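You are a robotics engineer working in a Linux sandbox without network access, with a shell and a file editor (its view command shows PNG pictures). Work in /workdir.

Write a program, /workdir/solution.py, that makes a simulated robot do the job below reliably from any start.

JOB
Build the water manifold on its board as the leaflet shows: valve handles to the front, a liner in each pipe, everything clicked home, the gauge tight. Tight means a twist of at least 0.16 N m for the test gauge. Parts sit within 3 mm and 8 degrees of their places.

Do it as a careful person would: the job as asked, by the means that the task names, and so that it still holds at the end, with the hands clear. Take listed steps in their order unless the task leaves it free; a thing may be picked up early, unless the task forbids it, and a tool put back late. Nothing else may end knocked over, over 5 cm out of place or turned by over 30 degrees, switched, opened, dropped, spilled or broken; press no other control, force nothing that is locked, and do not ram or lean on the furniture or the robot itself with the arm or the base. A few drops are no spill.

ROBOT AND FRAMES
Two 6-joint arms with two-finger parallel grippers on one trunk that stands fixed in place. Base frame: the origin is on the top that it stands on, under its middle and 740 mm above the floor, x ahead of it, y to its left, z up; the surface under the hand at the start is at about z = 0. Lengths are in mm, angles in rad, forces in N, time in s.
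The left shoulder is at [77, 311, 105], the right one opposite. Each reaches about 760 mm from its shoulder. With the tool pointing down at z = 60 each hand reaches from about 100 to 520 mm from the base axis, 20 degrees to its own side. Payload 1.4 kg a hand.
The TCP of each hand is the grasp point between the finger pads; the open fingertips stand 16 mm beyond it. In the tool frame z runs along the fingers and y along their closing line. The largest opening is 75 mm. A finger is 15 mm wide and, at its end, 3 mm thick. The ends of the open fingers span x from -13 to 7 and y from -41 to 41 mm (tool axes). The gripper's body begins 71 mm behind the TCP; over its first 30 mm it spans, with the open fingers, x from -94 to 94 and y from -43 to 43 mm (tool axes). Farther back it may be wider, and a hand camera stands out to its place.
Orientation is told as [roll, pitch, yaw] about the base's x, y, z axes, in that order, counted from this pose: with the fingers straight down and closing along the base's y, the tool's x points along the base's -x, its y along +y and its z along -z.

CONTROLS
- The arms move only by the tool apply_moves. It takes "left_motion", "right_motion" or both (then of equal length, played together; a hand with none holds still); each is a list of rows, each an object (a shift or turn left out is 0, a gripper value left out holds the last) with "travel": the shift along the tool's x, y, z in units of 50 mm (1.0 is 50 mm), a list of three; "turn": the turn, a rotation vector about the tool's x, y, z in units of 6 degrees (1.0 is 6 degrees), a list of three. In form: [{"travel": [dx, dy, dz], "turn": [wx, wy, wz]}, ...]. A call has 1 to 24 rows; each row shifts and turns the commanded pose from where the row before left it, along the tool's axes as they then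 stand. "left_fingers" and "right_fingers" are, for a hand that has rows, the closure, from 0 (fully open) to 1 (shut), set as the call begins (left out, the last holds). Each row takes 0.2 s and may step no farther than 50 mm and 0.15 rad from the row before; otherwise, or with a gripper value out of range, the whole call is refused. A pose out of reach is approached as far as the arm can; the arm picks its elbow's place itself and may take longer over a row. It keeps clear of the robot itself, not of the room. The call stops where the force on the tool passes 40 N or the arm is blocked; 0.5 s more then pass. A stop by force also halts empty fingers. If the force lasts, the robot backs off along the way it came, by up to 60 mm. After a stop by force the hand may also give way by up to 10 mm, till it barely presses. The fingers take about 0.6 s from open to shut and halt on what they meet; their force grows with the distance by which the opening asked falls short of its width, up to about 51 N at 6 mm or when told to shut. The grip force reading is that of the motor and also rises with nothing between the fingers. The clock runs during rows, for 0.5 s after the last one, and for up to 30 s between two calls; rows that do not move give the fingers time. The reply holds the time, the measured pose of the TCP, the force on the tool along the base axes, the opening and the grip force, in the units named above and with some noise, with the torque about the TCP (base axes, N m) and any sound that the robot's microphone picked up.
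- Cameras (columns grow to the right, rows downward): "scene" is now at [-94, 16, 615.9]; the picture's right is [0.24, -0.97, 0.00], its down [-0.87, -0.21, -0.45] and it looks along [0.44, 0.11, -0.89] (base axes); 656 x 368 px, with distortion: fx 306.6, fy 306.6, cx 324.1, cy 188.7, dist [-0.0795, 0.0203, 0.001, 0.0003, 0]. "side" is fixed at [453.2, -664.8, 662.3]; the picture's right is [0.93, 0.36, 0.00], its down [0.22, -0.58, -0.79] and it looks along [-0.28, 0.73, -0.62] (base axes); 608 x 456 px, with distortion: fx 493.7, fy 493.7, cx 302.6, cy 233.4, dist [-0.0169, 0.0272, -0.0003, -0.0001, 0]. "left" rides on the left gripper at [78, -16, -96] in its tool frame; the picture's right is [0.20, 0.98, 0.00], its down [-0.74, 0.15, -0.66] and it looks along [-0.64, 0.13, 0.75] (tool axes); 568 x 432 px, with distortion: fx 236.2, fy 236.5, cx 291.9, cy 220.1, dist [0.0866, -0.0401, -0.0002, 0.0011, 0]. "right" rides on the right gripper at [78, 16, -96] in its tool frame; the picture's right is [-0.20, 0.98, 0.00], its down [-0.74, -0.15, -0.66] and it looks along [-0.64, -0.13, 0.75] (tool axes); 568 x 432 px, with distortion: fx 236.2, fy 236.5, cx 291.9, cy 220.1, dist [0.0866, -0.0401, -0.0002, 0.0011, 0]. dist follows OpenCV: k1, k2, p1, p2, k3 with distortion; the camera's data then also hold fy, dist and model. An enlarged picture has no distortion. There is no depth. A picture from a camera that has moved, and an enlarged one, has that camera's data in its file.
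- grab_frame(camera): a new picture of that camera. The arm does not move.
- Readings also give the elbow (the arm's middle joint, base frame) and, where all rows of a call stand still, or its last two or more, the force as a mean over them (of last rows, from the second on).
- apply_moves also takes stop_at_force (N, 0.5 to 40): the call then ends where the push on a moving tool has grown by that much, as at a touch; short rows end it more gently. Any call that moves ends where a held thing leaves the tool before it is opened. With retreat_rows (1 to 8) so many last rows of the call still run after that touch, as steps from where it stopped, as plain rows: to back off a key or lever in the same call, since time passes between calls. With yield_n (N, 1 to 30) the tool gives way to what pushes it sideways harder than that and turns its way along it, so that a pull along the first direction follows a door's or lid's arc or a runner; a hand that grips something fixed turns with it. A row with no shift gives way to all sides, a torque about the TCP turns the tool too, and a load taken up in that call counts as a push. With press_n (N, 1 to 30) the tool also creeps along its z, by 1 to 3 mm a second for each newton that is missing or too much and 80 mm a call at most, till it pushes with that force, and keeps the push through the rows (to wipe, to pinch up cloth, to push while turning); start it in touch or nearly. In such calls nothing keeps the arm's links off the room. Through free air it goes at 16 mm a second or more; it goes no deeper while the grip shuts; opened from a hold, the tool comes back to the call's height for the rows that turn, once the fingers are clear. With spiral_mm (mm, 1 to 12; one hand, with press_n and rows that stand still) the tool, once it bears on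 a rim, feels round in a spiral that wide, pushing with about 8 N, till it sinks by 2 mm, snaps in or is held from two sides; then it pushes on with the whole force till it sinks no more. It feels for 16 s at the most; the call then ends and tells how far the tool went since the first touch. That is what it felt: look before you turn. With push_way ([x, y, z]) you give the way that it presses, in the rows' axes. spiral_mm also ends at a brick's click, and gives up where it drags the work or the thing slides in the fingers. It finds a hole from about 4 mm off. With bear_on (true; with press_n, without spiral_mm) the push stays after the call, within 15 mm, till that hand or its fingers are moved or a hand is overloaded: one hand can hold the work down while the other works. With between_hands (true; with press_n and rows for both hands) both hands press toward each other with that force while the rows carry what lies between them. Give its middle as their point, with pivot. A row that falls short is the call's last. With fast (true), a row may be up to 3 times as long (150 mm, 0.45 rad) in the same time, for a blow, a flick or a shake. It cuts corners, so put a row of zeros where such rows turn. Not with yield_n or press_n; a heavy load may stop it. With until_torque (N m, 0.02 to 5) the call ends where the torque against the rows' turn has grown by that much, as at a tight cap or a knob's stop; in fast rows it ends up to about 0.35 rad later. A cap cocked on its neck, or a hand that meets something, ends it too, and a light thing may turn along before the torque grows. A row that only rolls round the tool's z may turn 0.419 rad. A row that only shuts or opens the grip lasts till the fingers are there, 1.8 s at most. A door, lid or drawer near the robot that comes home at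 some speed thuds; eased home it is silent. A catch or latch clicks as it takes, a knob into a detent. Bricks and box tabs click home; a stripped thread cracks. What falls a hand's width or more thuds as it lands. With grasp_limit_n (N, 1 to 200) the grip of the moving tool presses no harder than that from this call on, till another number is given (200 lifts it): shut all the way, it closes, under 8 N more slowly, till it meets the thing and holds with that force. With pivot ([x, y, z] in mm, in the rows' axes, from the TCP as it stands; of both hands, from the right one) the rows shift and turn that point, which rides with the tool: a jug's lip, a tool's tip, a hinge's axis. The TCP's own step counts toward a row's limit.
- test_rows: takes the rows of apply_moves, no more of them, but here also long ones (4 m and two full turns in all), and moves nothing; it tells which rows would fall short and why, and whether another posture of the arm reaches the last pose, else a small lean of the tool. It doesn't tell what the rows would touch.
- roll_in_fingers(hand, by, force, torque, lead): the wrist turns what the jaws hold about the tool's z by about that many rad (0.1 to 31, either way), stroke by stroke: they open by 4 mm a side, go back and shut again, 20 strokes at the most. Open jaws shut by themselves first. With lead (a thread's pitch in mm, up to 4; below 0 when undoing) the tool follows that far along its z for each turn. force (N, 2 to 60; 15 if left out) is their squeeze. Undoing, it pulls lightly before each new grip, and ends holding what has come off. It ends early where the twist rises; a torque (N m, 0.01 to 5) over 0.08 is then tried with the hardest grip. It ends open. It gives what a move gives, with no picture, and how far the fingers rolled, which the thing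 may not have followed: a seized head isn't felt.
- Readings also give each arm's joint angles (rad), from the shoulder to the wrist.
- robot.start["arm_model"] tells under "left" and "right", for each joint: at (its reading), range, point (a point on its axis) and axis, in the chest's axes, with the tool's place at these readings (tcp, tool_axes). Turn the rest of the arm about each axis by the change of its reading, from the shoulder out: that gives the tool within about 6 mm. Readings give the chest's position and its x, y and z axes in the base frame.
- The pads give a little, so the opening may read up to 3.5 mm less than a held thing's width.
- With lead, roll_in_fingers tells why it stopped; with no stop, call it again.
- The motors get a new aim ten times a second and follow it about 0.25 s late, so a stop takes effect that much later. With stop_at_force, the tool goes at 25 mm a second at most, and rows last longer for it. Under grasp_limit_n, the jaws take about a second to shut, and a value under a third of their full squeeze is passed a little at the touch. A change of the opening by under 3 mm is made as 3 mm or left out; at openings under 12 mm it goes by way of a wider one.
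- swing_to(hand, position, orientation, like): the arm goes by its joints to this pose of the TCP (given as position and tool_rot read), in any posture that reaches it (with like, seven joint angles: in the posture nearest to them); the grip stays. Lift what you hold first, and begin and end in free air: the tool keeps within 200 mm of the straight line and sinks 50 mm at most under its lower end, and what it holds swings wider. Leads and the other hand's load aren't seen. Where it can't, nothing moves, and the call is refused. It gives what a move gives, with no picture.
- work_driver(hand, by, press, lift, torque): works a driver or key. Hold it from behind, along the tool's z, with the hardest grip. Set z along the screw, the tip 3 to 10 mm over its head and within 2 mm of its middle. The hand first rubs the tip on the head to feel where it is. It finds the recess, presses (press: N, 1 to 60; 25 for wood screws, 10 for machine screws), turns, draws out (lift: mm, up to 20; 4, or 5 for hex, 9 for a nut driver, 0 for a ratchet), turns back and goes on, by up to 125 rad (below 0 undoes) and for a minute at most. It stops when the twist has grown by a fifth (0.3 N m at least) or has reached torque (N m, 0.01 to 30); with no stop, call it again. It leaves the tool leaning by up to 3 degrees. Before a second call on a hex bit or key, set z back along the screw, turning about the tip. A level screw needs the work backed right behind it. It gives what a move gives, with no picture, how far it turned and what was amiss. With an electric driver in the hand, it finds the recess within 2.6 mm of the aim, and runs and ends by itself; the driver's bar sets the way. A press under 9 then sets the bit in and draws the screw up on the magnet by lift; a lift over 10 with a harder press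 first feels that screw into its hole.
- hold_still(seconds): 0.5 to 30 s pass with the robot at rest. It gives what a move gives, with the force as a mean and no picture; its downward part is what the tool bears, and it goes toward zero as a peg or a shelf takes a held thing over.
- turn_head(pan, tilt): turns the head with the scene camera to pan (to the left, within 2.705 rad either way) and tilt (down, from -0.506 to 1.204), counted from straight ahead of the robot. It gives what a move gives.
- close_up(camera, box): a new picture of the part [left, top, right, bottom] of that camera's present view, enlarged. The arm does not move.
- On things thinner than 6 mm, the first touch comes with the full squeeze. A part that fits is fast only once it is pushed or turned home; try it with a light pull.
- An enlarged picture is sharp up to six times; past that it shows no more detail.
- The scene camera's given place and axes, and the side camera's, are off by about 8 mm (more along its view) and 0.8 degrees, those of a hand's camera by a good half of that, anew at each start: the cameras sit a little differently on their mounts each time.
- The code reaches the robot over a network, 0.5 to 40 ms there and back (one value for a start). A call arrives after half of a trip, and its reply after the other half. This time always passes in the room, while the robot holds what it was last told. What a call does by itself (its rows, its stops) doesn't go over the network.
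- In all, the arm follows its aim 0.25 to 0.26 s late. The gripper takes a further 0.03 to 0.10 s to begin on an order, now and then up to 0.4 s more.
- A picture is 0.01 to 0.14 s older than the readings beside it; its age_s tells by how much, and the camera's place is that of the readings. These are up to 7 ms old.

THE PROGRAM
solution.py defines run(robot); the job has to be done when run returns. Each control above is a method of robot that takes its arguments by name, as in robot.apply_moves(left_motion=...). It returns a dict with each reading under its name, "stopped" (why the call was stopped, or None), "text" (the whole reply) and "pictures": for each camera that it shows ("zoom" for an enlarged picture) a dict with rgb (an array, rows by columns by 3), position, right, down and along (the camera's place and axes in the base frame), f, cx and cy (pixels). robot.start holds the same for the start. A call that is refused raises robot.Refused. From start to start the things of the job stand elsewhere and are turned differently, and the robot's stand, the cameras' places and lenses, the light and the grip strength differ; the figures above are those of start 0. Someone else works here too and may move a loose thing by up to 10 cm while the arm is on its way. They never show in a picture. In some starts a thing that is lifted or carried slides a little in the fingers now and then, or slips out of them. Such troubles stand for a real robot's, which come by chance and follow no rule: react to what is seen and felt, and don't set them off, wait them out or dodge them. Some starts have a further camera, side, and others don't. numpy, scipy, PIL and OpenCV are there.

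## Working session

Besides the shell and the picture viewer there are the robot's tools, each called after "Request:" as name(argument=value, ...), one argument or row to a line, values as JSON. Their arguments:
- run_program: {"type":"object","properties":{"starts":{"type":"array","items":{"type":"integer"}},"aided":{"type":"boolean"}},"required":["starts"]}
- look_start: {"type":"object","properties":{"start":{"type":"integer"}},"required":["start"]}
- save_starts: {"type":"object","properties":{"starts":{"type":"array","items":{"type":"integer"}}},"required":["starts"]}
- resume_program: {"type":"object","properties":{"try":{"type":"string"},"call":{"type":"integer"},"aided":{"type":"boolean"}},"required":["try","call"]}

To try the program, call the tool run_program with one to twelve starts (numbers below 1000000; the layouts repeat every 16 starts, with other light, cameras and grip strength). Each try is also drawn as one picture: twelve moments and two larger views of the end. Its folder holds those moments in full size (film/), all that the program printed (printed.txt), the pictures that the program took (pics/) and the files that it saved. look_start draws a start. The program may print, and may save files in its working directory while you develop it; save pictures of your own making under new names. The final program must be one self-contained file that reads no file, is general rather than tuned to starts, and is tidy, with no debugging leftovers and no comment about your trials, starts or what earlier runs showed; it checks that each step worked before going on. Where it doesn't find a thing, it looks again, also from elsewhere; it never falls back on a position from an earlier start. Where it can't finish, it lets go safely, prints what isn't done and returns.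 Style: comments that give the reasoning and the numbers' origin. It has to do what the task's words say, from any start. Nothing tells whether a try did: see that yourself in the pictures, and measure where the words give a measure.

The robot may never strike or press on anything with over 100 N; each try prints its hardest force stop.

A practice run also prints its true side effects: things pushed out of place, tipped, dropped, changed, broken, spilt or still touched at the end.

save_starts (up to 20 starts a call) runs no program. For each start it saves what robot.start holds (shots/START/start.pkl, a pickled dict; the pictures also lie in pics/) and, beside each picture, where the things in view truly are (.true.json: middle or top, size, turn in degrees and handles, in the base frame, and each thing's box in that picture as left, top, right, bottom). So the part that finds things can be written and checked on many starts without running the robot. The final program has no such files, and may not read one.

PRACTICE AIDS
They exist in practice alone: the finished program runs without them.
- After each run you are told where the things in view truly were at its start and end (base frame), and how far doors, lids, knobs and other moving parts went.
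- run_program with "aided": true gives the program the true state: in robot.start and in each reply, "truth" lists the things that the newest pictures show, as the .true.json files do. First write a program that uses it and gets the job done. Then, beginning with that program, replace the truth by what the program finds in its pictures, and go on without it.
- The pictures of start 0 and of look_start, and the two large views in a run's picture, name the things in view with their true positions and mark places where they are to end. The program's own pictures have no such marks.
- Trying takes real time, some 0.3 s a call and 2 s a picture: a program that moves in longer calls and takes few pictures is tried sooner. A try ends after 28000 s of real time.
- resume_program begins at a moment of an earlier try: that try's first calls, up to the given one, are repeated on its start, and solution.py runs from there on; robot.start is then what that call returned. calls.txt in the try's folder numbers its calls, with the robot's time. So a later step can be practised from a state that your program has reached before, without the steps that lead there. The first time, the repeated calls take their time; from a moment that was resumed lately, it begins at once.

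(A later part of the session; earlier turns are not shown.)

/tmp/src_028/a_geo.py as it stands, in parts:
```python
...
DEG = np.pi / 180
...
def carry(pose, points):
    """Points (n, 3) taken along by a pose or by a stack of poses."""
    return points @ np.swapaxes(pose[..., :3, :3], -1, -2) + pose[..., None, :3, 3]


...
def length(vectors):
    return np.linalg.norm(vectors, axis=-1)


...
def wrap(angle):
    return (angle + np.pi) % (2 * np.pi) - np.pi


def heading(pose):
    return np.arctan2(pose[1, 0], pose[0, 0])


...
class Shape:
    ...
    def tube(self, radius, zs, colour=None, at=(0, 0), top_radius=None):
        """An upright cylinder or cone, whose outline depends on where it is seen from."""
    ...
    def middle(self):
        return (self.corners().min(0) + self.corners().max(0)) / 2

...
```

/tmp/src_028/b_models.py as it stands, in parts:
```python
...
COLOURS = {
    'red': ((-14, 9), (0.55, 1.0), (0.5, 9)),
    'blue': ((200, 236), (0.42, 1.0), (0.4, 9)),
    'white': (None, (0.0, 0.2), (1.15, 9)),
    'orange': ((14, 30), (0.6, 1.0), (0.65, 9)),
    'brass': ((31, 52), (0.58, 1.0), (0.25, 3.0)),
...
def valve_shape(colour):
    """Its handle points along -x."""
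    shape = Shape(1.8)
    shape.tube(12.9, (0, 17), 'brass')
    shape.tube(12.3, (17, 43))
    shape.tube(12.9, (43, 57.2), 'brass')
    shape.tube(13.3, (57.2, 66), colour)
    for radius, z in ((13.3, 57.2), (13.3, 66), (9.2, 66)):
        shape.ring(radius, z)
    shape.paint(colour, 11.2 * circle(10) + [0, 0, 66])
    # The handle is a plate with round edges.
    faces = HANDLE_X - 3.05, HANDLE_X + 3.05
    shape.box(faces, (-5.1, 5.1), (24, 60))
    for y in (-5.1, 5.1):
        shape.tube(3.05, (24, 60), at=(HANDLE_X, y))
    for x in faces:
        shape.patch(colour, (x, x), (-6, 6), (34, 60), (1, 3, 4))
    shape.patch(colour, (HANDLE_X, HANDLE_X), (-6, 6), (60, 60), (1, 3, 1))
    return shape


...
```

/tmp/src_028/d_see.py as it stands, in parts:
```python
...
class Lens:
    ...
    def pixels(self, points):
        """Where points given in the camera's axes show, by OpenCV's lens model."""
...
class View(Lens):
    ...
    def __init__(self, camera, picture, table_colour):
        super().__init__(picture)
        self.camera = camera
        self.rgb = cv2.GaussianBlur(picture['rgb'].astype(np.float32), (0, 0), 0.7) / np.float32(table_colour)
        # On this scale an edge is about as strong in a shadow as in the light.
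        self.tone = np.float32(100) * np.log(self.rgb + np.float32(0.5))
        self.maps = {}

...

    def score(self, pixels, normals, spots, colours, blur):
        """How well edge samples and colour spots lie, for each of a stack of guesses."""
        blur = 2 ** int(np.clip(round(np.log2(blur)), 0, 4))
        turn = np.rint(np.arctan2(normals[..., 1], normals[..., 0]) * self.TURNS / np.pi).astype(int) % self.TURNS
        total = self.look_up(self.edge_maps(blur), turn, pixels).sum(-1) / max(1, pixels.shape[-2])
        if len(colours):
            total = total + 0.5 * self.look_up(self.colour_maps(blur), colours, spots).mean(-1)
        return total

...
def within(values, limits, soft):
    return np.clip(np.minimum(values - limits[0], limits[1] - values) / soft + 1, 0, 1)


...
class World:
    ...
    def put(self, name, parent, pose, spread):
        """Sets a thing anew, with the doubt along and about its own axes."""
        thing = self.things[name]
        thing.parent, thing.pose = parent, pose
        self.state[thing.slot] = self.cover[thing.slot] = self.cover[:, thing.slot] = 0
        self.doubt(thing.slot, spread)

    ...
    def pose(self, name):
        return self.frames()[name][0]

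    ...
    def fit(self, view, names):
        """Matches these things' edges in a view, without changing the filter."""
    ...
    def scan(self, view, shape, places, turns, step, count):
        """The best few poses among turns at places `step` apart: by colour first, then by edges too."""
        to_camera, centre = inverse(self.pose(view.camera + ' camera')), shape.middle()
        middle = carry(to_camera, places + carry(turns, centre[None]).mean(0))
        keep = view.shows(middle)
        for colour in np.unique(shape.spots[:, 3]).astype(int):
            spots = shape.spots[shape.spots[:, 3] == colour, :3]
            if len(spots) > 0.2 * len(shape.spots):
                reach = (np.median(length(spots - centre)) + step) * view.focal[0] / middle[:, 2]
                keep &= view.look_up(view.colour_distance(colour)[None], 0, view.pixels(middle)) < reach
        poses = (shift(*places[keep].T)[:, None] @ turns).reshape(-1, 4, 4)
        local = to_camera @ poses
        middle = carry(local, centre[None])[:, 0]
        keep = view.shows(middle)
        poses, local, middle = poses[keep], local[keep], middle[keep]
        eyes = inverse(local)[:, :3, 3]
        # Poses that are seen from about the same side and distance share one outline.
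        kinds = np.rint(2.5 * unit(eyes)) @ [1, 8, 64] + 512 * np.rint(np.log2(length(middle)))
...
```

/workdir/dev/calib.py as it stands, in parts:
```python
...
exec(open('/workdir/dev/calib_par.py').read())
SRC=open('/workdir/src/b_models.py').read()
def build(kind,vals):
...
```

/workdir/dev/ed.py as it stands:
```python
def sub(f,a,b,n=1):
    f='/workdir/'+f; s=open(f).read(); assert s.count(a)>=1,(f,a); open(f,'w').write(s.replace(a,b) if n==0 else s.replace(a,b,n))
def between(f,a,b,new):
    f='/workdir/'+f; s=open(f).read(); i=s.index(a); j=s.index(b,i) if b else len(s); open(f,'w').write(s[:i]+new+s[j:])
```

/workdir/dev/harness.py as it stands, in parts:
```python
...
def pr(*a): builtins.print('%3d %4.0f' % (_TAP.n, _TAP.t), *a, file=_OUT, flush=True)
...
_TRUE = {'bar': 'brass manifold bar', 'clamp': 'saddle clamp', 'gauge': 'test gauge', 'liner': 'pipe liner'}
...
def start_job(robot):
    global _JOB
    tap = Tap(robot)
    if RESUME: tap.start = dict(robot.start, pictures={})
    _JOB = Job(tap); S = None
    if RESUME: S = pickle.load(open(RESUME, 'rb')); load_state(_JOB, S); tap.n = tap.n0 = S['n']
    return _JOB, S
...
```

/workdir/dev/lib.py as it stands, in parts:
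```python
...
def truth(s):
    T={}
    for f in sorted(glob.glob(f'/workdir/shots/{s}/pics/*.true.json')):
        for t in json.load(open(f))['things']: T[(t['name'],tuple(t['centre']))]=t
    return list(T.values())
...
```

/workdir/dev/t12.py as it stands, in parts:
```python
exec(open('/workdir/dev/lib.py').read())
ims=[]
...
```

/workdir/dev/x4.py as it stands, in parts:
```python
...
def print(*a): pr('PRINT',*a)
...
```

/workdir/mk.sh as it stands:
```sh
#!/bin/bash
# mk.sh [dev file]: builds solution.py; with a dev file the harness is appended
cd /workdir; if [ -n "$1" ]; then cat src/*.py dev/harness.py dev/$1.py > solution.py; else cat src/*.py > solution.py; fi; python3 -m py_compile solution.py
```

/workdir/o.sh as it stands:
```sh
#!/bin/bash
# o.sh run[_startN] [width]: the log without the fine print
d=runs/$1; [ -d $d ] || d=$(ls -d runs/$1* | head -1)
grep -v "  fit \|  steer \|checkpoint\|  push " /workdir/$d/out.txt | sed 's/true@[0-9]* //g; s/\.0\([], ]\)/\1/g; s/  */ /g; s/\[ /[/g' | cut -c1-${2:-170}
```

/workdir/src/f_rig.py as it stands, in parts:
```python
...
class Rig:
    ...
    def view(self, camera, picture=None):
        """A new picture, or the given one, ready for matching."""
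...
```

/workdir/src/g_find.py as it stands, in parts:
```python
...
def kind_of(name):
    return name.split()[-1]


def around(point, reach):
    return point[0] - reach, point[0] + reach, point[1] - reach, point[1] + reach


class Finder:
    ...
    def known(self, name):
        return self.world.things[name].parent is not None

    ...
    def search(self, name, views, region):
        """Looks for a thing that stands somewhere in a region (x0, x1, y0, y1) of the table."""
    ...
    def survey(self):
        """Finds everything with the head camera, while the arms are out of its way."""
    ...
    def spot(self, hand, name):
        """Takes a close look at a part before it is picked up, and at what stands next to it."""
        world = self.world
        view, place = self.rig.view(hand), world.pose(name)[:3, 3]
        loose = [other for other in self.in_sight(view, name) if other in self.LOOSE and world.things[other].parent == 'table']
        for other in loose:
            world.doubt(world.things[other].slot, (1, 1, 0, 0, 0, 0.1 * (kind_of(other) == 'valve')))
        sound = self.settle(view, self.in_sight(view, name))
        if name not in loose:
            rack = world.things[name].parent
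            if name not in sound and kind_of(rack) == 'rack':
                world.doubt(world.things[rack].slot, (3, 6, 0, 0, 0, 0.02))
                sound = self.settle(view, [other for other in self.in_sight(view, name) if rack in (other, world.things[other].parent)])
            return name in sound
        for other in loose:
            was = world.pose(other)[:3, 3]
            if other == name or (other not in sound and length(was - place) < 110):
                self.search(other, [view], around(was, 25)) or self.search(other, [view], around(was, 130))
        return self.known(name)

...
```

```bash
cd /workdir && cat dev/harness.py dev/x4.py dev/x7.py dev/lib.py dev/ed.py dev/show.py; ls runs | tail -20; du -sh runs; df -h /workdir | tail -1
```

```text
# ==== DEV HARNESS ====
import pickle, time, traceback, os
np.set_printoptions(precision=2, suppress=True, linewidth=170)
_OUT = open('out.txt', 'w'); _T0 = time.time(); _TAP = None; _JOB = None; RESUME = None; VERB = 1
import builtins
def pr(*a): builtins.print('%3d %4.0f' % (_TAP.n, _TAP.t), *a, file=_OUT, flush=True)
_USUAL = ('hardest press', 'left joints allow', 'right joints allow', 't:', 'left_', 'right_', 'chest', 'head pan')
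class Tap:
    def __init__(s, robot):
        global _TAP; _TAP = s
        s.r, s.start, s.Refused = robot, robot.start, robot.Refused; s.n = s.n0 = 0; s.t = 0; s.truth = {}; s.keep('start', {}, robot.start)
    def keep(s, name, k, r):
        r = dict(r); s.t = r.get('t', s.t)
        for t in r.get('truth') or []: s.truth.setdefault(t['name'], {})[s.n] = s.truth.get(t['name'], {}).get(s.n, []) + [t]
        if r.get('pictures'):
            r['pictures'] = {c: dict(p, rgb=cv2.imencode('.png', p['rgb'])[1]) for c, p in r['pictures'].items() if c != 'side'}
        with open('log.pkl', 'ab') as f: pickle.dump((name, k, r), f)
    def __getattr__(s, name):
        if name.startswith('__'): raise AttributeError(name)
        def f(**k):
            r = getattr(s.r, name)(**k); s.n += 1; s.keep(name, k, r)
            odd = [l for l in r['text'].split('\n') if l and not l.startswith(_USUAL)]
            if odd and name not in ('grab_frame', 'close_up'): pr('>>', name, ' | '.join(odd)[:500])
            return r
        return f
_TRUE = {'bar': 'brass manifold bar', 'clamp': 'saddle clamp', 'gauge': 'test gauge', 'liner': 'pipe liner'}
def true_of(name):
    k = kind_of(name); c = name.split()[0]
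    if name == 'gauge2':
        n = max(_TAP.truth['test gauge']); t = _TAP.truth['test gauge'][n][0]; return 'true@%d %s yaw %s tilt %s z %s' % (n, t['centre'], t['yaw'], t['tilt'], t['foot_top_z'])
    key = _TRUE.get(k) or {'valve': c + ' ball valve', 'pipe': c + ' pipe length'}.get(k)
    if key not in _TAP.truth or not _JOB.finder.known(name): return ''
    n = max(_TAP.truth[key]); mid = carry(_JOB.world.pose(name), _JOB.world.things[name].shape.middle()[None])[0]
    t = min(_TAP.truth[key][n], key=lambda t: length(mid - t['centre']))
    return 'true@%d %s yaw %s tilt %s z %s est %s' % (n, t['centre'], t['yaw'], t['tilt'], t['foot_top_z'], mid.round(1))
def dump_state(job):
    w, r = job.world, job.rig
    return dict(state=w.state.copy(), cover=w.cover.copy(), things={n: (t.parent, t.pose) for n, t in w.things.items()}, slots={n: t.slot for n, t in w.things.items()}, q=dict(w.q), opening=dict(w.opening), head=w.head,
                aim=dict(r.aim), sag={h: v.copy() for h, v in r.sag.items()}, weight=dict(r.weight), table=r.table_colour, lenses={c:dict(vars(l)) for c,l in r.lenses.items()}, hand=job.hand, n=_TAP.n, i=_TAP.n - _TAP.n0)
def load_state(job, S):
    w, r = job.world, job.rig
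    w.state, w.cover, w.q, w.opening, w.head = S['state'].copy(), S['cover'].copy(), dict(S['q']), dict(S['opening']), S['head']
    for n, (p, T) in S['things'].items(): w.things[n].parent, w.things[n].pose = p, T
    r.aim, r.sag, r.weight, r.table_colour, job.hand = dict(S['aim']), dict(S['sag']), dict(S['weight']), S['table'], S['hand']
    for c,p in pickle.load(open('/workdir/shots/0/start.pkl','rb'))['pictures'].items():
        r.lenses[c]=Lens(p)
        if c in S.get('lenses',{}): vars(r.lenses[c]).update(S['lenses'][c])
    if S.get('move'): job.move=Move(*S['move'])
    job.done=list(S.get('done_list',())); job.fast=set(S.get('fast',())); r.stopped=set(S.get('stopped',()))
def checkpoint(tag, **more):
    pickle.dump(dict(dump_state(_JOB), move=_JOB.move and tuple(_JOB.move), fast=set(_JOB.fast), done_list=list(_JOB.done), stopped=set(_JOB.rig.stopped), **more), open('state_%03d.pkl' % _TAP.n, 'wb')); pr('== checkpoint', tag)
def start_job(robot):
    global _JOB
    tap = Tap(robot)
    if RESUME: tap.start = dict(robot.start, pictures={})
    _JOB = Job(tap); S = None
    if RESUME: S = pickle.load(open(RESUME, 'rb')); load_state(_JOB, S); tap.n = tap.n0 = S['n']
    return _JOB, S
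_vinit = View.__init__
def _vi(s, camera, picture, table):
    _vinit(s, camera, picture, table); s.raw = picture['rgb']; s.n = _TAP.n; s.over = None
    if _JOB.hand:
        with open('views.pkl', 'ab') as f: pickle.dump(('before', s.n, camera, small(dump_state(_JOB))), f)
def small(S): return dict(S, cover=S['cover'].astype(np.float32))
View.__init__ = _vi
_fit = World.fit
def _f(s, view, names):
    m = _fit(s, view, names); m.view = view
    if view.camera != 'scene' or VERB > 1 or _JOB.hand:
        pr('   fit', view.camera, 'strain %.1f' % m.strain, '; '.join('%s %d/%d/%d' % (n, 100 * m.shown[n], 100 * m.edges[n], 100 * m.colour[n]) for n in names if m.shown[n] > .05))
    return m
World.fit = _f
_acc = World.accept
def _a(s, m):
    _acc(s, m); v = m.view; sc = 1.6
    if v.over is None: v.over = cv2.resize(np.ascontiguousarray(v.raw[:, :, ::-1]), None, fx=sc, fy=sc, interpolation=cv2.INTER_CUBIC)
    for p, h in zip(m.samples.pixels, m.hit): cv2.circle(v.over, tuple(int(a) for a in ((p + .5) * sc - .5) * 16), 13, (0, 255, 0) if h else (255, 0, 255), -1, cv2.LINE_AA, 4)
    cv2.imwrite('fit_%03d.jpg' % v.n, v.over)
    if _JOB.hand:
        with open('views.pkl', 'ab') as f: pickle.dump(('after', v.n, v.camera, dict(dump_state(_JOB), cover=None, names=[n for n in m.edges if m.sound(n)])), f)
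World.accept = _a
_steer = Rig.steer
def _s(s, hand, pose, *a, **k):
    r = _steer(s, hand, pose, *a, **k); T = s.world.pose(hand)
    if VERB: pr('   steer', hand[0], pose[:3, 3].round(0), 'miss', (T[:3, 3] - pose[:3, 3]).round(1), (as_six(T @ inverse(pose))[3:] * 1e3).round(0), 'sag', (s.sag[hand] * 1e3).round(0), 'F', s.reply[hand + '_force'], a[1:] or '', k or '')
    return r
Rig.steer = _s
_plan = Planner.plan
def _p(s, name, *a):
    m = _plan(s, name, *a); pr('plan', name, m.hand, '%.2f' % m.cost, 'pitch', round(180 - lean(m.grasp) / DEG), m.parent, true_of(name)); return m
Planner.plan = _p
def off(name):
    o=_JOB.offset(name); return 'off %s'%((o*[1,1,1,1e3,1e3,1e3]).round(1))
def wrapm(cls,m,after):
    f=getattr(cls,m)
    def g(s,*a,**k):
        r=f(s,*a,**k); after(r,*a); return r
    setattr(cls,m,g)
def print(*a): pr('PRINT',*a)
def hold(name):
    return 'hold %s'%((as_six(_JOB.move.grasp@_JOB.held(name))*[1,1,1,1/DEG,1/DEG,1/DEG]).round(1))
wrapm(Job,'take',lambda r,name,*a:(pr('picked',name,'width',_JOB.world.opening[_JOB.hand],hold(name)),checkpoint(name+' picked',name=name)))
wrapm(Job,'sight',lambda r,name,*c:pr('sight',off(name),hold(name),true_of(name)))
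wrapm(Finder,'cross_check',lambda r,name:pr('cross',off(name),true_of(name),true_of(_JOB.move.parent)))
wrapm(Job,'lower',lambda r,name:pr('lowered',off(name)))
wrapm(Planner,'aim',lambda r,name,m,t:(r is None or r.share<1 or not np.allclose(r.seat,m.seat)) and pr('aim',r and (r.parent,r.share,round(heading(inverse(m.seat)@r.seat)/DEG))))
wrapm(Job,'is_home',lambda r,name:pr('HOME' if r else 'NOT HOME',name,off(name) if _JOB.finder.known(name) else '',true_of(name)))
wrapm(Job,'fit',lambda r,name,*a:checkpoint(name+' done',name=name,done=1))
wrapm(Job,'back_off',lambda r,name:checkpoint(name+' backed off',name=name))
wrapm(Finder,'survey',lambda r:checkpoint('survey'))
_play=Rig.play; _PRESS=[0]
def _pl(s,hand,*a,**k):
    r=_play(s,hand,*a,**k)
    if _PRESS[0]: pr('  push',s.reply[hand+'_force'],s.reply[hand+'_wrist_torque'],(s.world.pose(hand)[:3,3]-_PRESS[0][0][:3,3]).round(1))
    return r
Rig.play=_pl; _press=Rig.press
def _pr(s,hand,pose,n):
    _PRESS[0]=(pose,) if PUSHLOG else 0
    try: r=_press(s,hand,pose,n)
    finally: _PRESS[0]=0
    pr('pressed',s.snaps-n); return r
Rig.press=_pr
_tinit=Trouble.__init__
VERB=0; LAST=20; PUSHLOG=1; HOOK=None
wrapm(Job,'push_home',lambda r,name:pr('pushed home',name))
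wrapm(Finder,'look_again',lambda r,name:pr('looked again',name,_JOB.finder.known(name) and (_JOB.world.things[name].parent,as_six(_JOB.world.pose(name)).round(2),true_of(name))))
_run=run; _steps=steps; _Job=Job
def run(robot):
    global Job, steps
    job,S=start_job(robot); todo=list(_steps())[:LAST]
    if S:
        job.finder.survey=lambda:None
        if 'name' in S:
            k=[t[0] for t in todo].index(S['name'])+('done' in S or 'move' not in S); job.done=[t[0] for t in todo[:k]]; todo=todo[k:]
    steps=lambda:todo; Job=lambda robot:job
    try:
        if HOOK: HOOK(job)
        _run(robot)
    except Exception: pr(traceback.format_exc())
    pr('END cpu %.0f'%time.process_time())
VERB=0
def run(robot):
    job,S=start_job(robot); w,rig,P=job.world,job.rig,job.planner
    job.finder.survey()
    rng=np.random.default_rng(int(abs(robot.start['left_position'][0])*10))
    Z={'valve':61,'pipe':106,'liner':172,'cap':169,'clamp':56,'gauge':58,'bar':30}
    names=['first clamp','gauge','second clamp']+[c+' valve' for c in OUTLETS]+[c+' '+k for k in ('cap','liner','pipe') for c in OUTLETS]+['bar']
    for name in names:
        k=kind_of(name)
        try:
            y={'first':PIN_Y,'second':-PIN_Y,'gauge':PORT_Y,'bar':0,**STUB_Y}[name.split()[0]]
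            if not job.finder.known(name): pr('unknown',name); continue
            job.finder.look_again=lambda n:None
            job.finder.held=lambda *a:True
            cu=job.finder.close_up; job.finder.close_up=lambda *a:None
            rv=rig.view
            above=job.approach(name,'board',shift(0,y,Z[k])); hand=job.hand; grip=GRIPS[k]
            pose=w.pose(name); tool=pose@job.move.grasp
            rig.steer(hand,above,25); rig.steer(hand,shift(z=15)@tool,20); rig.servo(hand,tool,0.9 if k=='liner' else 2.5,pace=10)
            width=rig.set_fingers(hand,0)
            w.put(name,hand,inverse(job.move.grasp),np.zeros(6))
            rig.steer(hand,shift(z=25)@tool,12)
            mode=rng.choice(['low','top','carry'])
            lift=P.rises(name,pose)[1]
            top=P.raised(hand,tool,lift)
            if mode=='low':
                rig.steer(hand,P.raised(hand,tool,45),25); w.things[name].parent=None
                rig.glide(hand,[rig.lead(hand,rig.postures(hand,top))],20,width+7)
            else:
                rig.steer(hand,top,25)
                if mode=='top':
                    w.things[name].parent=None; rig.set_fingers(hand,width+7)
                else:
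                    goal=rig.reach(hand,P.raised(hand,w.pose(job.move.parent)@job.move.seat@shift(z=grip.depth)@job.move.grasp,HOVER))
                    route=Room(w,hand).route(w.true_posture(hand),goal,width,(w.things[name].shape,job.held(name)))
                    rows=[];last=rig.aim[hand]
                    for q in route:
                        q=rig.lead(hand,w.read_for(hand,q)); rows+=rig.leg(hand,last,q,32); last=q
                    cut=int(rng.integers(1,max(2,len(rows)-2)))
                    rig.play(hand,rows[:cut]); w.things[name].parent=None; pr('at',w.pose(hand)[:3,3].round())
                    rig.play(hand,rows[cut:cut+3],width+7)
            rig.play(hand,[rig.aim[hand]]*3,45)
            pr('DROPPED',name,mode,'width',width,'from',pose[:3,3].round(),'hand',w.pose(hand)[:3,3].round())
            checkpoint(name+' dropped',name=name,origin=pose)
            v=rig.view(hand)
            key=_TRUE.get(k) or {'valve':name.split()[0]+' ball valve','pipe':name.split()[0]+' pipe length'}.get(k)
            ts=_TAP.truth.get(key,{}); 
            if ts:
                n=max(ts); pr('truth@%d'%n,[(t['centre'],t['yaw'],t['tilt'],t['foot_top_z']) for t in ts[n] if t['tilt']>3 or k!='liner'])
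        except Exception as e: pr(name,traceback.format_exc()[-300:])
    for hand in SIDE: rig.park(hand)
    job.finder.tiles(); checkpoint('end')
    for t in rig.reply.get('truth') or []: pr(t)
    seen=[]
    for t in list(rig.reply.get('truth') or []):
        c=np.array(t['centre'])
        if t['tilt']>10 and not any(length(c-s)<45 for s in seen):
            seen.append(c); hand='left' if c[1]>0 else 'right'
            try:
                job.use(hand); d=c[:2]-arm_base(hand)[:2,3]
                T=P.raised(hand,shift(c[0],c[1],10)@spin(2,np.arctan2(d[1],d[0]))@FINGERS_DOWN,88)
                rig.travel(hand,rig.reach(hand,T),40); pr('over',t['name'],c); rig.view(hand); rig.close_up(hand,c+45*np.array([(x,y,0) for x in(-1,1) for y in (-1,1)]))
            except Trouble as e: pr(t['name'],e)
import glob,pickle,json,time,sys,os
for _f in sorted(glob.glob('/workdir/src/*.py')): exec(compile(open(_f).read(),_f,'exec'))
np.set_printoptions(precision=3,suppress=True,linewidth=170)
def draw(view,rgb,samples,hit=None,sc=1.6,extra=None):
    m=cv2.resize(np.ascontiguousarray(rgb[:,:,::-1]),None,fx=sc,fy=sc,interpolation=cv2.INTER_CUBIC)
    def dot(p,c,r=14):
        if abs(p).max()<5000: cv2.circle(m,tuple(int(a) for a in ((p+.5)*sc-.5)*16),r,c,-1,cv2.LINE_AA,4)
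    if samples is not None:
        for i,p in enumerate(samples.pixels): dot(p,(0,255,0) if hit is None or hit[i] else (255,0,255))
    if extra is not None:
        for p in extra: dot(p,(255,255,0))
    return m
def head_pose(pic):
    A=np.array([pic['right'],pic['down'],pic['along']],float); u,_,v=np.linalg.svd(A); T=shift(*pic['position']); T[:3,:3]=(u@v).T; return T
def truth(s):
    T={}
    for f in sorted(glob.glob(f'/workdir/shots/{s}/pics/*.true.json')):
        for t in json.load(open(f))['things']: T[(t['name'],tuple(t['centre']))]=t
    return list(T.values())
def mont(ims,cols,name,w=None):
    w=w or ims[0].shape[1]; ims=[cv2.resize(m,(w,int(w*m.shape[0]/m.shape[1])),interpolation=cv2.INTER_AREA) for m in ims]; rows=[]
    for i in range(0,len(ims),cols):
        r=ims[i:i+cols]; H=max(m.shape[0] for m in r)
        rows.append(np.hstack([np.pad(m,((0,H-m.shape[0]),(0,0),(0,0))) for m in r]+[np.zeros((H,w,3),np.uint8)]*(cols-len(r))))
    cv2.imwrite(name,np.vstack(rows))
def load_log(d):
    L=[]
    with open(os.path.join(d,'log.pkl'),'rb') as f:
        while True:
            try: L.append(pickle.load(f))
            except EOFError: return L
def unpack(r):
    r=dict(r)
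    if r.get('pictures'): r['pictures']={c:dict(p,rgb=cv2.imdecode(p['rgb'],1)) for c,p in r['pictures'].items()}
    return r
class Replay:
    Refused=Exception
    def __init__(s,d): s.L=load_log(d); s.start=unpack(s.L[0][2]); s.i=0
    def __getattr__(s,name):
        def f(**k):
            j=s.i+1
            while j<len(s.L) and s.L[j][0]!=name and name!='apply_moves': j+=1
            if j<len(s.L) and s.L[j][0]==name: s.i=j
            return unpack(s.L[s.i][2])
        return f
_V=View
class View(_V):
    def __init__(s,c,p,t): _V.__init__(s,c,p,t); s.table=t; s.raw=p['rgb']
def rundir(n): return f'/workdir/runs/{n}' if os.path.isdir(f'/workdir/runs/{n}') else sorted(glob.glob(f'/workdir/runs/{n}*'))[0]
def load_state(job,S):
    w,r=job.world,job.rig
    w.state,w.q,w.opening,w.head=S['state'].copy(),dict(S['q']),dict(S['opening']),S['head']
    if S['cover'] is not None: w.cover=S['cover'].astype(float)
    for n,(p,T) in S['things'].items(): w.things[n].parent,w.things[n].pose=p,T
    r.aim,r.sag,r.weight,r.table_colour,job.hand=dict(S['aim']),dict(S['sag']),dict(S['weight']),S['table'],S['hand']
def load_all(f):
    L=[]
    with open(f,'rb') as f:
        while True:
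            try: L.append(pickle.load(f))
            except EOFError: return L
def job_at(run,n):
    d=rundir(run); L=load_log(d)
    class R: start=dict(unpack(L[0][2]),pictures={}); Refused=KeyError
    job=Job(R); S=pickle.load(open(f'{d}/state_{n:03d}.pkl','rb')); load_state(job,S); return job,S,L
def table(c):
    for p,row in zip(PITCHES,c):
        if np.isfinite(row).any(): print('%4d'%p,' '.join('%3.1f'%min(v,9.9) if np.isfinite(v) else ' . ' for v in row))
def view_at(run,n,first=0,tag='before'):
    d=rundir(run); L=load_log(d)
    class R: start=dict(unpack(L[0][2]),pictures={}); Refused=KeyError
    job=Job(R); V=[v for v in load_all(d+'/views.pkl') if v[1]==n and v[0]=='before'][0]; S=V[3]; load_state(job,S)
    r=unpack(L[S['i']][2]); p=r['pictures'].get('zoom') or r['pictures'][V[2]]
    return job,View(V[2],p,job.rig.table_colour[V[2]])
def crop(m,c,half,sc=1.6):
    c=(np.array(c)*sc).astype(int); h=int(half*sc); return cv2.getRectSubPix(m,(2*h,2*h),tuple(float(a) for a in c))
_LOGS={}
def pic(run,n):
    if run not in _LOGS: _LOGS[run]=load_log(rundir(run))
    p=unpack(_LOGS[run][n][2])['pictures']; return (p.get('zoom') or list(p.values())[0])
def bgr(p): return np.ascontiguousarray(p['rgb'][:,:,::-1])
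def sub(f,a,b,n=1):
    f='/workdir/'+f; s=open(f).read(); assert s.count(a)>=1,(f,a); open(f,'w').write(s.replace(a,b) if n==0 else s.replace(a,b,n))
def between(f,a,b,new):
    f='/workdir/'+f; s=open(f).read(); i=s.index(a); j=s.index(b,i) if b else len(s); open(f,'w').write(s[:i]+new+s[j:])
import sys,glob,cv2,numpy as np
import os; d='/workdir/runs/'+sys.argv[1]; d=d if os.path.isdir(d) else sorted(glob.glob(d+'*'))[0]
ims=[]
for a in sys.argv[3:]:
    crop=None
    if ':' in a: a,crop=a.split(':'); crop=[float(c) for c in crop.split(',')]
    f=(glob.glob(f'{d}/fit_{int(a):03d}.jpg') if a.isdigit() else glob.glob(f'{d}/{a}')) or glob.glob(f'{d}/pics/{int(a)+1:03d}_*.png')
    m=cv2.imread(f[0]); H,W=m.shape[:2]
    if crop: m=m[int(crop[1]*H):int(crop[3]*H),int(crop[0]*W):int(crop[2]*W)]
    cols=int(sys.argv[2]); w=min(900,1800//cols); m=cv2.resize(m,(w,int(w*m.shape[0]/m.shape[1])),interpolation=cv2.INTER_AREA if m.shape[1]>w else cv2.INTER_CUBIC); cv2.putText(m,a,(5,20),0,.6,(0,255,255),2); ims.append(m)
rows=[]
for i in range(0,len(ims),cols):
    r=ims[i:i+cols]; H=max(m.shape[0] for m in r); rows.append(np.hstack([np.pad(m,((0,H-m.shape[0]),(0,0),(0,0))) for m in r]+[np.zeros((H,w,3),np.uint8)]*(cols-len(r))))
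cv2.imwrite('/workdir/view/m.png',np.vstack(rows))
018_start0
019_start0
020_start0
021_start0
022_start0
023_start0
024_start0
025_start0
026_start1
026_start6
027_start0
028_start0
029_start0
030_start0
031_start1
031_start14
032_start3
032_start4
032_start5
032_start6
1.1G	runs
/dev/vda        252G  2.7G   79G   4% /
```

```bash
cd /workdir && ls runs | tr '\n' ' '; echo; grep -l "checkpoint survey" runs/*/out.txt | tr '\n' ' '; echo; grep -h "END cpu" runs/02*/out.txt runs/03*/out.txt | tr '\n' ';'; echo; ./o.sh 031_start1 200 | tail -25
```

```text
002_start0 003_start0 004_start0 005_start0 006_start0 007_start0 008_start0 008_start10 008_start14 008_start2 009_start0 010_start0 011_start0 012_start0 013_start0 014_start0 015_start0 016_start0 017_start0 018_start0 019_start0 020_start0 021_start0 022_start0 023_start0 024_start0 025_start0 026_start1 026_start6 027_start0 028_start0 029_start0 030_start0 031_start1 031_start14 032_start3 032_start4 032_start5 032_start6 
runs/009_start0/out.txt runs/010_start0/out.txt runs/011_start0/out.txt runs/012_start0/out.txt runs/016_start0/out.txt runs/026_start1/out.txt runs/026_start6/out.txt runs/031_start1/out.txt runs/031_start14/out.txt 
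204  273 END cpu 48;310  429 END cpu 69;
144 199 PRINT Trying again: the fingers did not close on the gauge.
146 202 plan gauge left 0.37 pitch 0 bar [386, 555, 35] yaw -93 tilt 36 z [-1, 71] est [393.4 555. 30. ]
148 203 plan gauge left 0.37 pitch 0 bar [386, 555, 35] yaw -93 tilt 36 z [-1, 71] est [393.4 555. 30. ]
152 208 PRINT Trying again: the fingers did not close on the gauge.
154 210 plan gauge left 0.37 pitch 0 bar [386, 555, 35] yaw -93 tilt 37 z [-1, 71] est [393.4 555. 30. ]
156 212 plan gauge left 0.37 pitch 0 bar [386, 555, 35] yaw -93 tilt 37 z [-1, 71] est [393.4 555. 30. ]
160 217 PRINT Trying again: the fingers did not close on the gauge.
162 220 plan gauge left 0.37 pitch 0 bar [386, 555, 35] yaw -93 tilt 37 z [-1, 71] est [393.4 555. 30. ]
164 221 plan gauge left 0.37 pitch 0 bar [386, 555, 35] yaw -93 tilt 37 z [-1, 71] est [393.4 554.9 30. ]
168 226 PRINT Trying again: the fingers did not close on the gauge.
170 229 plan gauge left 0.37 pitch 0 bar [386, 555, 35] yaw -93 tilt 37 z [-1, 72] est [393.4 554.9 30. ]
172 230 plan gauge left 0.37 pitch 0 bar [386, 555, 35] yaw -93 tilt 37 z [-1, 72] est [393.5 554.9 30. ]
176 235 PRINT Trying again: the fingers did not close on the gauge.
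178 238 plan gauge left 0.37 pitch 0 bar [386, 555, 35] yaw -93 tilt 36 z [-2, 72] est [393.5 554.9 30. ]
180 239 plan gauge left 0.37 pitch 0 bar [386, 555, 35] yaw -93 tilt 36 z [-2, 72] est [393.4 554.8 30. ]
184 244 PRINT Trying again: the fingers did not close on the gauge.
186 247 plan gauge left 0.37 pitch 0 bar [386, 555, 35] yaw -93 tilt 37 z [-2, 72] est [393.4 554.8 30. ]
188 249 plan gauge left 0.37 pitch 0 bar [386, 555, 35] yaw -93 tilt 37 z [-2, 72] est [393.4 554.7 30. ]
192 254 PRINT Trying again: the fingers did not close on the gauge.
194 256 plan gauge left 0.37 pitch 0 bar [386, 555, 35] yaw -93 tilt 37 z [-2, 72] est [393.4 554.7 30. ]
196 258 plan gauge left 0.37 pitch 0 bar [386, 555, 35] yaw -93 tilt 37 z [-2, 72] est [393.4 554.7 30. ]
200 263 PRINT Trying again: the fingers did not close on the gauge.
202 265 PRINT Stopping: the gauge could not be fitted.
204 273 PRINT Not fitted: gauge, red valve, blue valve, white valve, orange valve, red pipe, blue pipe, white pipe, orange pipe, red liner, blue liner, white liner, orange liner, red cap, blue cap, wh
204 273 END cpu 48
```

```bash
cd /workdir && ./o.sh 031_start14 160 | grep -v "^ *[0-9]* *[0-9]* sight" | head -50; grep -h "left the tool" runs/*/out.txt | cut -c1-150
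```

```text
 13 18 plan bar right 1.73 pitch 0 board [377, -140, 26] yaw -91 tilt 0 z [0, 51] est [376.8 -140.2 25. ]
 16 57 plan bar right 0.94 pitch 0 board [377, -140, 26] yaw -91 tilt 0 z [0, 51] est [377.4 -140.1 25. ]
 23 65 picked bar width 25.8 hold [0.2 0.4 2.3 -0.5 -0.3 0.1]
 41 83 lowered off [1.2 0.6 0.5 -2.4 -6.2 0.2]
 46 88 HOME bar off [0.1 0.5 0.4 0.9 0.9 -0. ] [255, -155, 56] yaw -90 tilt 0 z [30, 81] est [255.4 -154.9 55.5]
 46 88 plan first clamp left 1.99 pitch 0 board [271, 228, 9] yaw -109 tilt 0 z [0, 18] est [271.1 227.5 8.5]
 51 108 plan first clamp left 1.08 pitch 0 board [271, 228, 9] yaw -109 tilt 0 z [0, 18] est [272. 227. 8.5]
 58 115 picked first clamp width 23.2 hold [-3. 0.1 3. -0.2 -0.2 0.1]
 70 127 lowered off [0.2 0.7 1.8 5.5 4.3 -0.5]
 76 132 >> apply_moves heard: snap
 77 134 pressed 1
 82 137 HOME first clamp off [0.1 -0.1 1.2 0. -0.6 -0. ] [255, 8, 65] yaw -90 tilt 0 z [56, 74] est [255.9 7.9 65.7]
 82 137 plan second clamp left 6.21 pitch 0 table [286, 165, 9] yaw -81 tilt 0 z [0, 18] est [286.9 165. 8.5]
 84 141 plan second clamp left 6.21 pitch 0 table [286, 165, 9] yaw -81 tilt 0 z [0, 18] est [286.9 164.4 8.5]
 91 149 picked second clamp width 23.2 hold [1.6 0. 1. 0.3 -0.2 -0.1]
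 99 161 lowered off [2.1 -0.8 2.2 1.4 -12.8 -0.6]
103 166 plan second clamp left 6.64 pitch 5 table [128, -114, 9] yaw -180 tilt 0 z [0, 18] est [130. -110. 8.5]
105 167 plan second clamp left 6.62 pitch 5 table [128, -114, 9] yaw -180 tilt 0 z [0, 18] est [129.3 -113.3 8.5]
112 176 picked second clamp width 23.2 hold [-0.5 0. 1.1 -0.2 0.5 0.2]
122 189 lowered off [1.5 -0.4 -0.8 -0.5 -3.1 2.2]
126 194 plan second clamp left 6.28 pitch 5 table [369, 2, 9] yaw -150 tilt 0 z [0, 18] est [370. 0. 8.5]
128 196 plan second clamp left 6.31 pitch 5 table [369, 2, 9] yaw -150 tilt 0 z [0, 18] est [369.5 1.8 8.5]
136 205 picked second clamp width 23.2 hold [0.1 0. 1.5 -0.1 0.1 -0.1]
146 219 lowered off [-1.6 0.3 1.3 -0.5 11.4 -0.3]
150 224 plan second clamp left 6.62 pitch 5 table [128, -110, 9] yaw 180 tilt 0 z [0, 18] est [130. -110. 8.5]
152 225 plan second clamp left 6.61 pitch 5 table [128, -110, 9] yaw 180 tilt 0 z [0, 18] est [129.3 -110.4 8.5]
159 234 picked second clamp width 23.2 hold [0.5 0. 2.2 -0.2 0.1 0.1]
169 247 lowered off [-0.2 -0. -0.3 2.1 11.3 -0. ]
173 252 plan second clamp left 6.26 pitch 5 table [368, 1, 9] yaw -120 tilt 0 z [0, 18] est [370. 0. 8.5]
175 254 plan second clamp left 6.34 pitch 5 table [368, 1, 9] yaw -120 tilt 0 z [0, 18] est [369.4 0.6 8.5]
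182 262 picked second clamp width 23 hold [0.9 0.1 -0.6 -0.2 -0.8 0.1]
191 274 lowered off [-0.8 0.3 1.6 -2.2 5.9 0. ]
195 279 plan second clamp left 6.65 pitch 5 table [127, -110, 9] yaw 180 tilt 0 z [0, 18] est [130. -110. 8.5]
197 281 plan second clamp left 6.63 pitch 5 table [127, -110, 9] yaw 180 tilt 0 z [0, 18] est [129.6 -110.1 8.5]
204 289 picked second clamp width 23.2 hold [0. 0. 0.9 -0.3 0.2 -0.2]
214 302 lowered off [-2.7 1. 1.2 4.7 15.6 -2.3]
218 307 plan second clamp left 6.28 pitch 5 table [370, -1, 9] yaw -120 tilt 0 z [0, 18] est [370. 0. 8.5]
220 308 plan second clamp left 6.31 pitch 5 table [370, -1, 9] yaw -120 tilt 0 z [0, 18] est [371.5 0.1 8.5]
227 317 picked second clamp width 23.2 hold [0.9 0. 0.7 -0.3 -0.8 -0.1]
236 330 lowered off [0.7 0.7 1.6 -2.8 6.1 2.4]
240 334 plan second clamp left 6.63 pitch 5 table [127, -108, 9] yaw 180 tilt 0 z [0, 18] est [130. -110. 8.5]
242 336 plan second clamp left 6.63 pitch 5 table [127, -108, 9] yaw 180 tilt 0 z [0, 18] est [128.9 -108.6 8.5]
249 344 picked second clamp width 23.2 hold [-0. 0. 3. -0.2 0.6 0. ]
259 357 lowered off [-0.9 0.7 -0.1 -2.8 7.5 -0.3]
263 362 plan second clamp left 6.28 pitch 5 table [369, 0, 9] yaw -120 tilt 0 z [0, 18] est [370. 0. 8.5]
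265 364 plan second clamp left 6.32 pitch 5 table [369, 0, 9] yaw -120 tilt 0 z [0, 18] est [370.8 -0.1 8.5]
272 372 picked second clamp width 23 hold [0.4 0. -1.2 -0.2 -0.6 0. ]
281 384 lowered off [-1.3 1.7 1.6 -5.9 10. -2.2]
285 389 plan second clamp left 6.64 pitch 5 table [127, -110, 9] yaw 180 tilt 0 z [0, 18] est [130. -110. 8.5]
287 391 plan second clamp left 6.63 pitch 5 table [127, -110, 9] yaw 180 tilt 0 z [0, 18] est [129.3 -110.1 8.5]
116  165 >> apply_moves stopped in row 4 (left hand): the held thing left the tool; the commanded pose is now the measured one
```

```bash
cd /workdir && cp -r src src_ctx7 && cat > /tmp/e1.py <<'EOF'
import sys; sys.path.insert(0,'/workdir/dev')
from ed import *
f='src/b_models.py'
between(f,"    'red': ((-14","}\nOUTLETS","""    'red': ((-14, 9), (0.4, 1.0), (0.5, 9)),
    'blue': ((200, 236), (0.3, 1.0), (0.4, 9)),
    'white': (None, (0.0, 0.2), (1.15, 9)),
    'orange': ((14, 30), (0.55, 1.0), (0.65, 9)),
    'brass': ((31, 52), (0.45, 1.0), (0.25, 3.0)),
    'copper': ((12, 29), (0.45, 1.0), (0.3, 9)),
    'wood': ((22, 60), (0.14, 0.45), (0.8, 9)),
    'brown': ((8, 28), (0.35, 0.7), (0.35, 1.5)),
    'cream': ((25, 65), (0.12, 0.45), (0.55, 9)),
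    'black': (None, (0.0, 0.3), (0.0, 0.75)),
""")
sub(f,"shape.tube(12.9, (0, 17), 'brass')","shape.tube(12.9, (0, 17))")
f='src/d_see.py'
between(f,"        # On this scale an edge is about","    def score(","""        self.maps = {}      # in whole hundredths, to save memory

    def look_up(self, maps, layer, pixels):
        \"\"\"Values of a stack of maps at these pixels; nothing outside the picture.\"\"\"
        u, v = np.rint(pixels[..., 0]).astype(int), np.rint(pixels[..., 1]).astype(int)
        inside = (u >= 0) & (v >= 0) & (u < self.size[0]) & (v < self.size[1])
        return maps[layer, v * inside, u * inside] * (inside * np.float32(0.01))

    def colour_maps(self, blur):
        \"\"\"For each colour, how well the pixels fit its ranges.\"\"\"
        if 'colour' not in self.maps:
            hue, saturation, value = cv2.split(cv2.cvtColor(self.rgb, cv2.COLOR_RGB2HSV))
            hue[hue > 300] -= 360
            self.maps['colour'] = [
                np.uint8(100 * within(saturation, saturations, 0.08) * within(value, values, 0.15)
                         * (within(hue, hues, 4) if hues else 1)) for hues, saturations, values in COLOURS.values()]
        if ('colour', blur) not in self.maps:
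            self.maps['colour', blur] = np.array([cv2.GaussianBlur(m, (0, 0), blur / 2) for m in self.maps['colour']])
        return self.maps['colour', blur]

    def colour_distance(self, colour, pixels):
        \"\"\"How far these pixels are from a patch of a colour.\"\"\"
        if ('distance', colour) not in self.maps:
            self.maps['distance', colour] = cv2.distanceTransform(np.uint8(self.colour_maps(2)[colour] < 50), cv2.DIST_L2, 3)
        return 100 * self.look_up(self.maps['distance', colour][None], 0, pixels)

    def edge_maps(self, blur):
        \"\"\"For each direction, the nearness to an edge, less what clutter there gives by chance.\"\"\"
        if 'edge' not in self.maps:
            # On this scale an edge is about as strong in a shadow as in the light.
            tone = cv2.GaussianBlur(100 * np.log(self.rgb + np.float32(0.5)), (0, 0), 0.7)
            du, dv = (cv2.Sobel(tone, cv2.CV_32F, *order) for order in ((1, 0), (0, 1)))
            channel = (du * du + dv * dv).argmax(2)[..., None]
            du, dv = (np.take_along_axis(d, channel, 2)[..., 0] for d in (du, dv))
            found = cv2.Canny((8 * du).astype(np.int16), (8 * dv).astype(np.int16), 70, 130, L2gradient=True) > 0
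            turn = np.arctan2(dv, du) * self.TURNS / np.pi
            self.maps['edge'] = [np.uint8(~found | (abs((turn - i + 4) % self.TURNS - 4) > 0.9)) for i in range(self.TURNS)]
        if ('edge', blur) not in self.maps:
            distances = [cv2.distanceTransform(m, cv2.DIST_L2, 3) for m in self.maps['edge']]
            near = [100 * np.exp(-0.5 * (np.minimum(d, 5 * blur) / blur) ** 2) for d in distances]
            self.maps['edge', blur] = np.rint([m - 0.7 * cv2.blur(m, (int(8 * blur) | 1,) * 2) for m in near]).astype(np.int8)
        return self.maps['edge', blur]

""")
sub(f,"keep &= view.look_up(view.colour_distance(colour)[None], 0, view.pixels(middle)) < reach","keep &= view.colour_distance(colour, view.pixels(middle)) < reach")
f='src/g_find.py'
between(f,"        for other in loose:\n            was = world.pose(other)","        return self.known(name)","""        for other in loose:
            was = world.pose(other)[:3, 3]
            # A neighbour matters only where the fingers could meet it, and may be too hidden to be found.
            if other == name or (other not in sound and length(was - place) < 110 and world.fit(view, [other]).shown[other] > 0.5):
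                self.search(other, [view], around(was, 25)) or self.search(other, [view], around(was, 130))
""")
EOF
python3 /tmp/e1.py && grep -n "\.tone" -r src dev | head; cat dev/t9.py dev/t12.py; ls shots | tr '\n' ' '; ls runs/008_start2 | head -20
```

```text
dev/calib.py:28:    v=View(s['cam'],dict(rgb=cv2.imdecode(s['rgb'],1),f=s['focal'][0],fy=s['focal'][1],cx=s['centre'][0],cy=s['centre'][1],dist=s['bend']),s['table']); v.tone=None; s['v']=v
exec(open('/workdir/dev/lib.py').read()); exec(open('/workdir/dev/snap.py').read())
World.DRIFT=np.array([.01,.01,.01,.02,.02,.02])
L=load_log('runs/008_start0'); rig=Rig(Fake(L)); w=rig.world; F=Finder(rig)
for h in SIDE: F.fit_fingers(rig.view(h,rig.robot.start['pictures'][h]))
sp=(.3,.3,0,0,0,.005)
def P(n,x,y,yaw=-90,z=0,sp=sp): w.put(n,'table',shift(x,y,z)@spin(2,(yaw+90)*DEG),sp)
P('board',255,145); P('bar',364,159,-93); P('pipe rack',360,-190); P('liner rack',285,-190); P('gauge',390,565,z=8); P('holder',390,565); P('first clamp',401,497,-92); P('second clamp',385,432,-81)
for c,x,y,a in(('red',264,380,-116),('blue',109,454,-70),('white',277,471,-81),('orange',161,371,-114)):
    T=shift(x,y)@spin(2,(a+90)*DEG)@shift(6); w.put(c+' valve','table',T,(.5,.5,0,0,0,.01))
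for c,y in(('white',-127),('red',-169),('orange',-211),('blue',-253)): P(c+' pipe',360,y,z=6); P(c+' liner',285,y,z=8)
for c,x,y in(('red',263.5,-305),('blue',84,-141),('white',227,-212),('orange',136,-54)): P(c+' cap',x,y,sp=(3,3,0,0,0,0))
w.put('leaflet','table',shift(429,163)@spin(2,-6*DEG),np.zeros(6))
st,cv=w.state.copy(),w.cover.copy(); ims=[]
def sig(n): return [3,3,.03,3e-4,3e-4,1e-4] if 'cap' in n else [2,2,.03,3e-4,3e-4,.01] if 'valve' in n else [.3,.3,.1,.001,.001,.005] if n.split()[-1] in('bar','clamp','pipe','liner','gauge') else [.05,.05,.03,1e-4,1e-4,1e-4]
def one(k,pic,r,zooms=()):
    w.state,w.cover=st.copy(),cv.copy()
    w.note(r); h=min(SIDE,key=lambda h:length(w.pose(h+' camera')[:3,3]-pic['position']))
    v=rig.view(h,pic); names=F.in_sight(v)
    if not names: return
    m=w.fit(v,names)
    if m.state is None: return
    print(k,h,'%.2f'%m.hit.mean(),len(m.hit),' '.join('%s:%d'%(n.replace(' ','_'),100*m.edges[n]) for n in names if m.shown[n]>.1))
    if m.hit.mean()<.45: return
    w.accept(m); ims.append(draw(v,pic['rgb'],m.samples,m.hit)); snap(w,v,v.raw,names+['holder'],0,sig)
    for z in zooms: vz=View(h,z,rig.table_colour[h]); snap(w,vz,vz.raw,F.in_sight(vz)+['holder'],0,sig)
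for d in ('005','006'):
    D=pickle.load(open(f'runs/{d}_start0/pics.pkl','rb'))
    for k,(pic,r) in D.items():
        if k[0] in 'sf' or '_' in k: continue
        one(k,pic,r,[p for kk,(p,_) in D.items() if kk.startswith(k+'_')])
L=load_log('runs/004_start0'); print(type(L),len(L))
mont(ims[:12],3,'view/m.png',640); pickle.dump(SNAPS,open('dev/snaps2.pkl','wb')); print(len(SNAPS))
exec(open('/workdir/dev/lib.py').read())
ims=[]
for s in range(16):
    st=pickle.load(open(f'shots/{s}/start.pkl','rb')); o=[]
    for c in('scene','left','right'):
        rgb=st['pictures'][c]['rgb'].astype(float); H=rgb.shape[0]
        med=np.median(rgb.reshape(-1,3),0)
        top=rgb[:int(.6*H)].reshape(-1,3) if c!='scene' else rgb.reshape(-1,3)
        ch=top/np.maximum(top.mean(1,keepdims=True),1); g=top[length(ch-np.median(ch,0))<.08]
        o.append('%s %s p50 %d p75 %d p90 %d'%(c[0],med.astype(int),*np.percentile(g.mean(1),[50,75,90])))
    print(s,' | '.join(o))
    if s<8: ims+=[np.ascontiguousarray(st['pictures'][c]['rgb'][:,:,::-1]) for c in('left','right')]
mont(ims,4,'view/m.png',400)
0 1 10 11 12 13 14 15 2 3 4 5 6 7 8 9 calls.txt
film
film.png
log.pkl
out.txt
pics
printed.txt
solution.py
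```

```bash
cd /workdir && cat > /tmp/e2.py <<'EOF'
import sys; sys.path.insert(0,'/workdir/dev')
from ed import *
f='src/g_find.py'
between(f,"        for other in loose:\n            was = world.pose(other)","        return self.known(name)","""        for other in loose:
            was = world.pose(other)
            # A neighbour matters only where the fingers could meet it, and may be too hidden to be found.
            if other == name or (other not in sound and length(was[:3, 3] - place) < 110 and world.fit(view, [other]).shown[other] > 0.5):
                if not any(self.search(other, [view], around(was[:2, 3], reach)) for reach in (25, 130)) and other != name:
                    world.put(other, 'table', was, (3, 3, 0, 0, 0, 0.1))
""")
EOF
python3 /tmp/e2.py; cat > dev/x8.py <<'EOF'
VERB=0
def run(robot):
    import resource
    job,S=start_job(robot); w=job.world
    job.finder.survey()
    o=[]
    for n,t in w.things.items():
        if not t.slot: continue
        if not job.finder.known(n): o.append('MISSING '+n); continue
        k=kind_of(n); key=_TRUE.get(k) or {'valve':n.split()[0]+' ball valve','pipe':n.split()[0]+' pipe length'}.get(k)
        if key in _TAP.truth:
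            ts=[x for v in _TAP.truth[key].values() for x in v]; mid=carry(w.pose(n),t.shape.middle()[None])[0]
            tr=min(ts,key=lambda x:length(mid-x['centre'])); e=length(mid-tr['centre']); dy=wrap(heading(w.pose(n))-(tr['yaw']+90)*DEG)/DEG
            if e>4 or (k in('valve','bar') and abs(dy)>12): o.append('%s %.0f mm %.0f deg'%(n,e,dy))
    builtins.print('; '.join(o),'mem',resource.getrusage(0).ru_maxrss>>10,'cpu %.0f'%time.process_time()); pr(o)
EOF
./mk.sh x8; (for i in $(seq 400); do echo $(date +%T) $(free -m | awk '/Mem/{print $3}') $(pgrep -fc solution); sleep 5; done > /tmp/mem.txt 2>&1 &)
```

```text
(no output)
```

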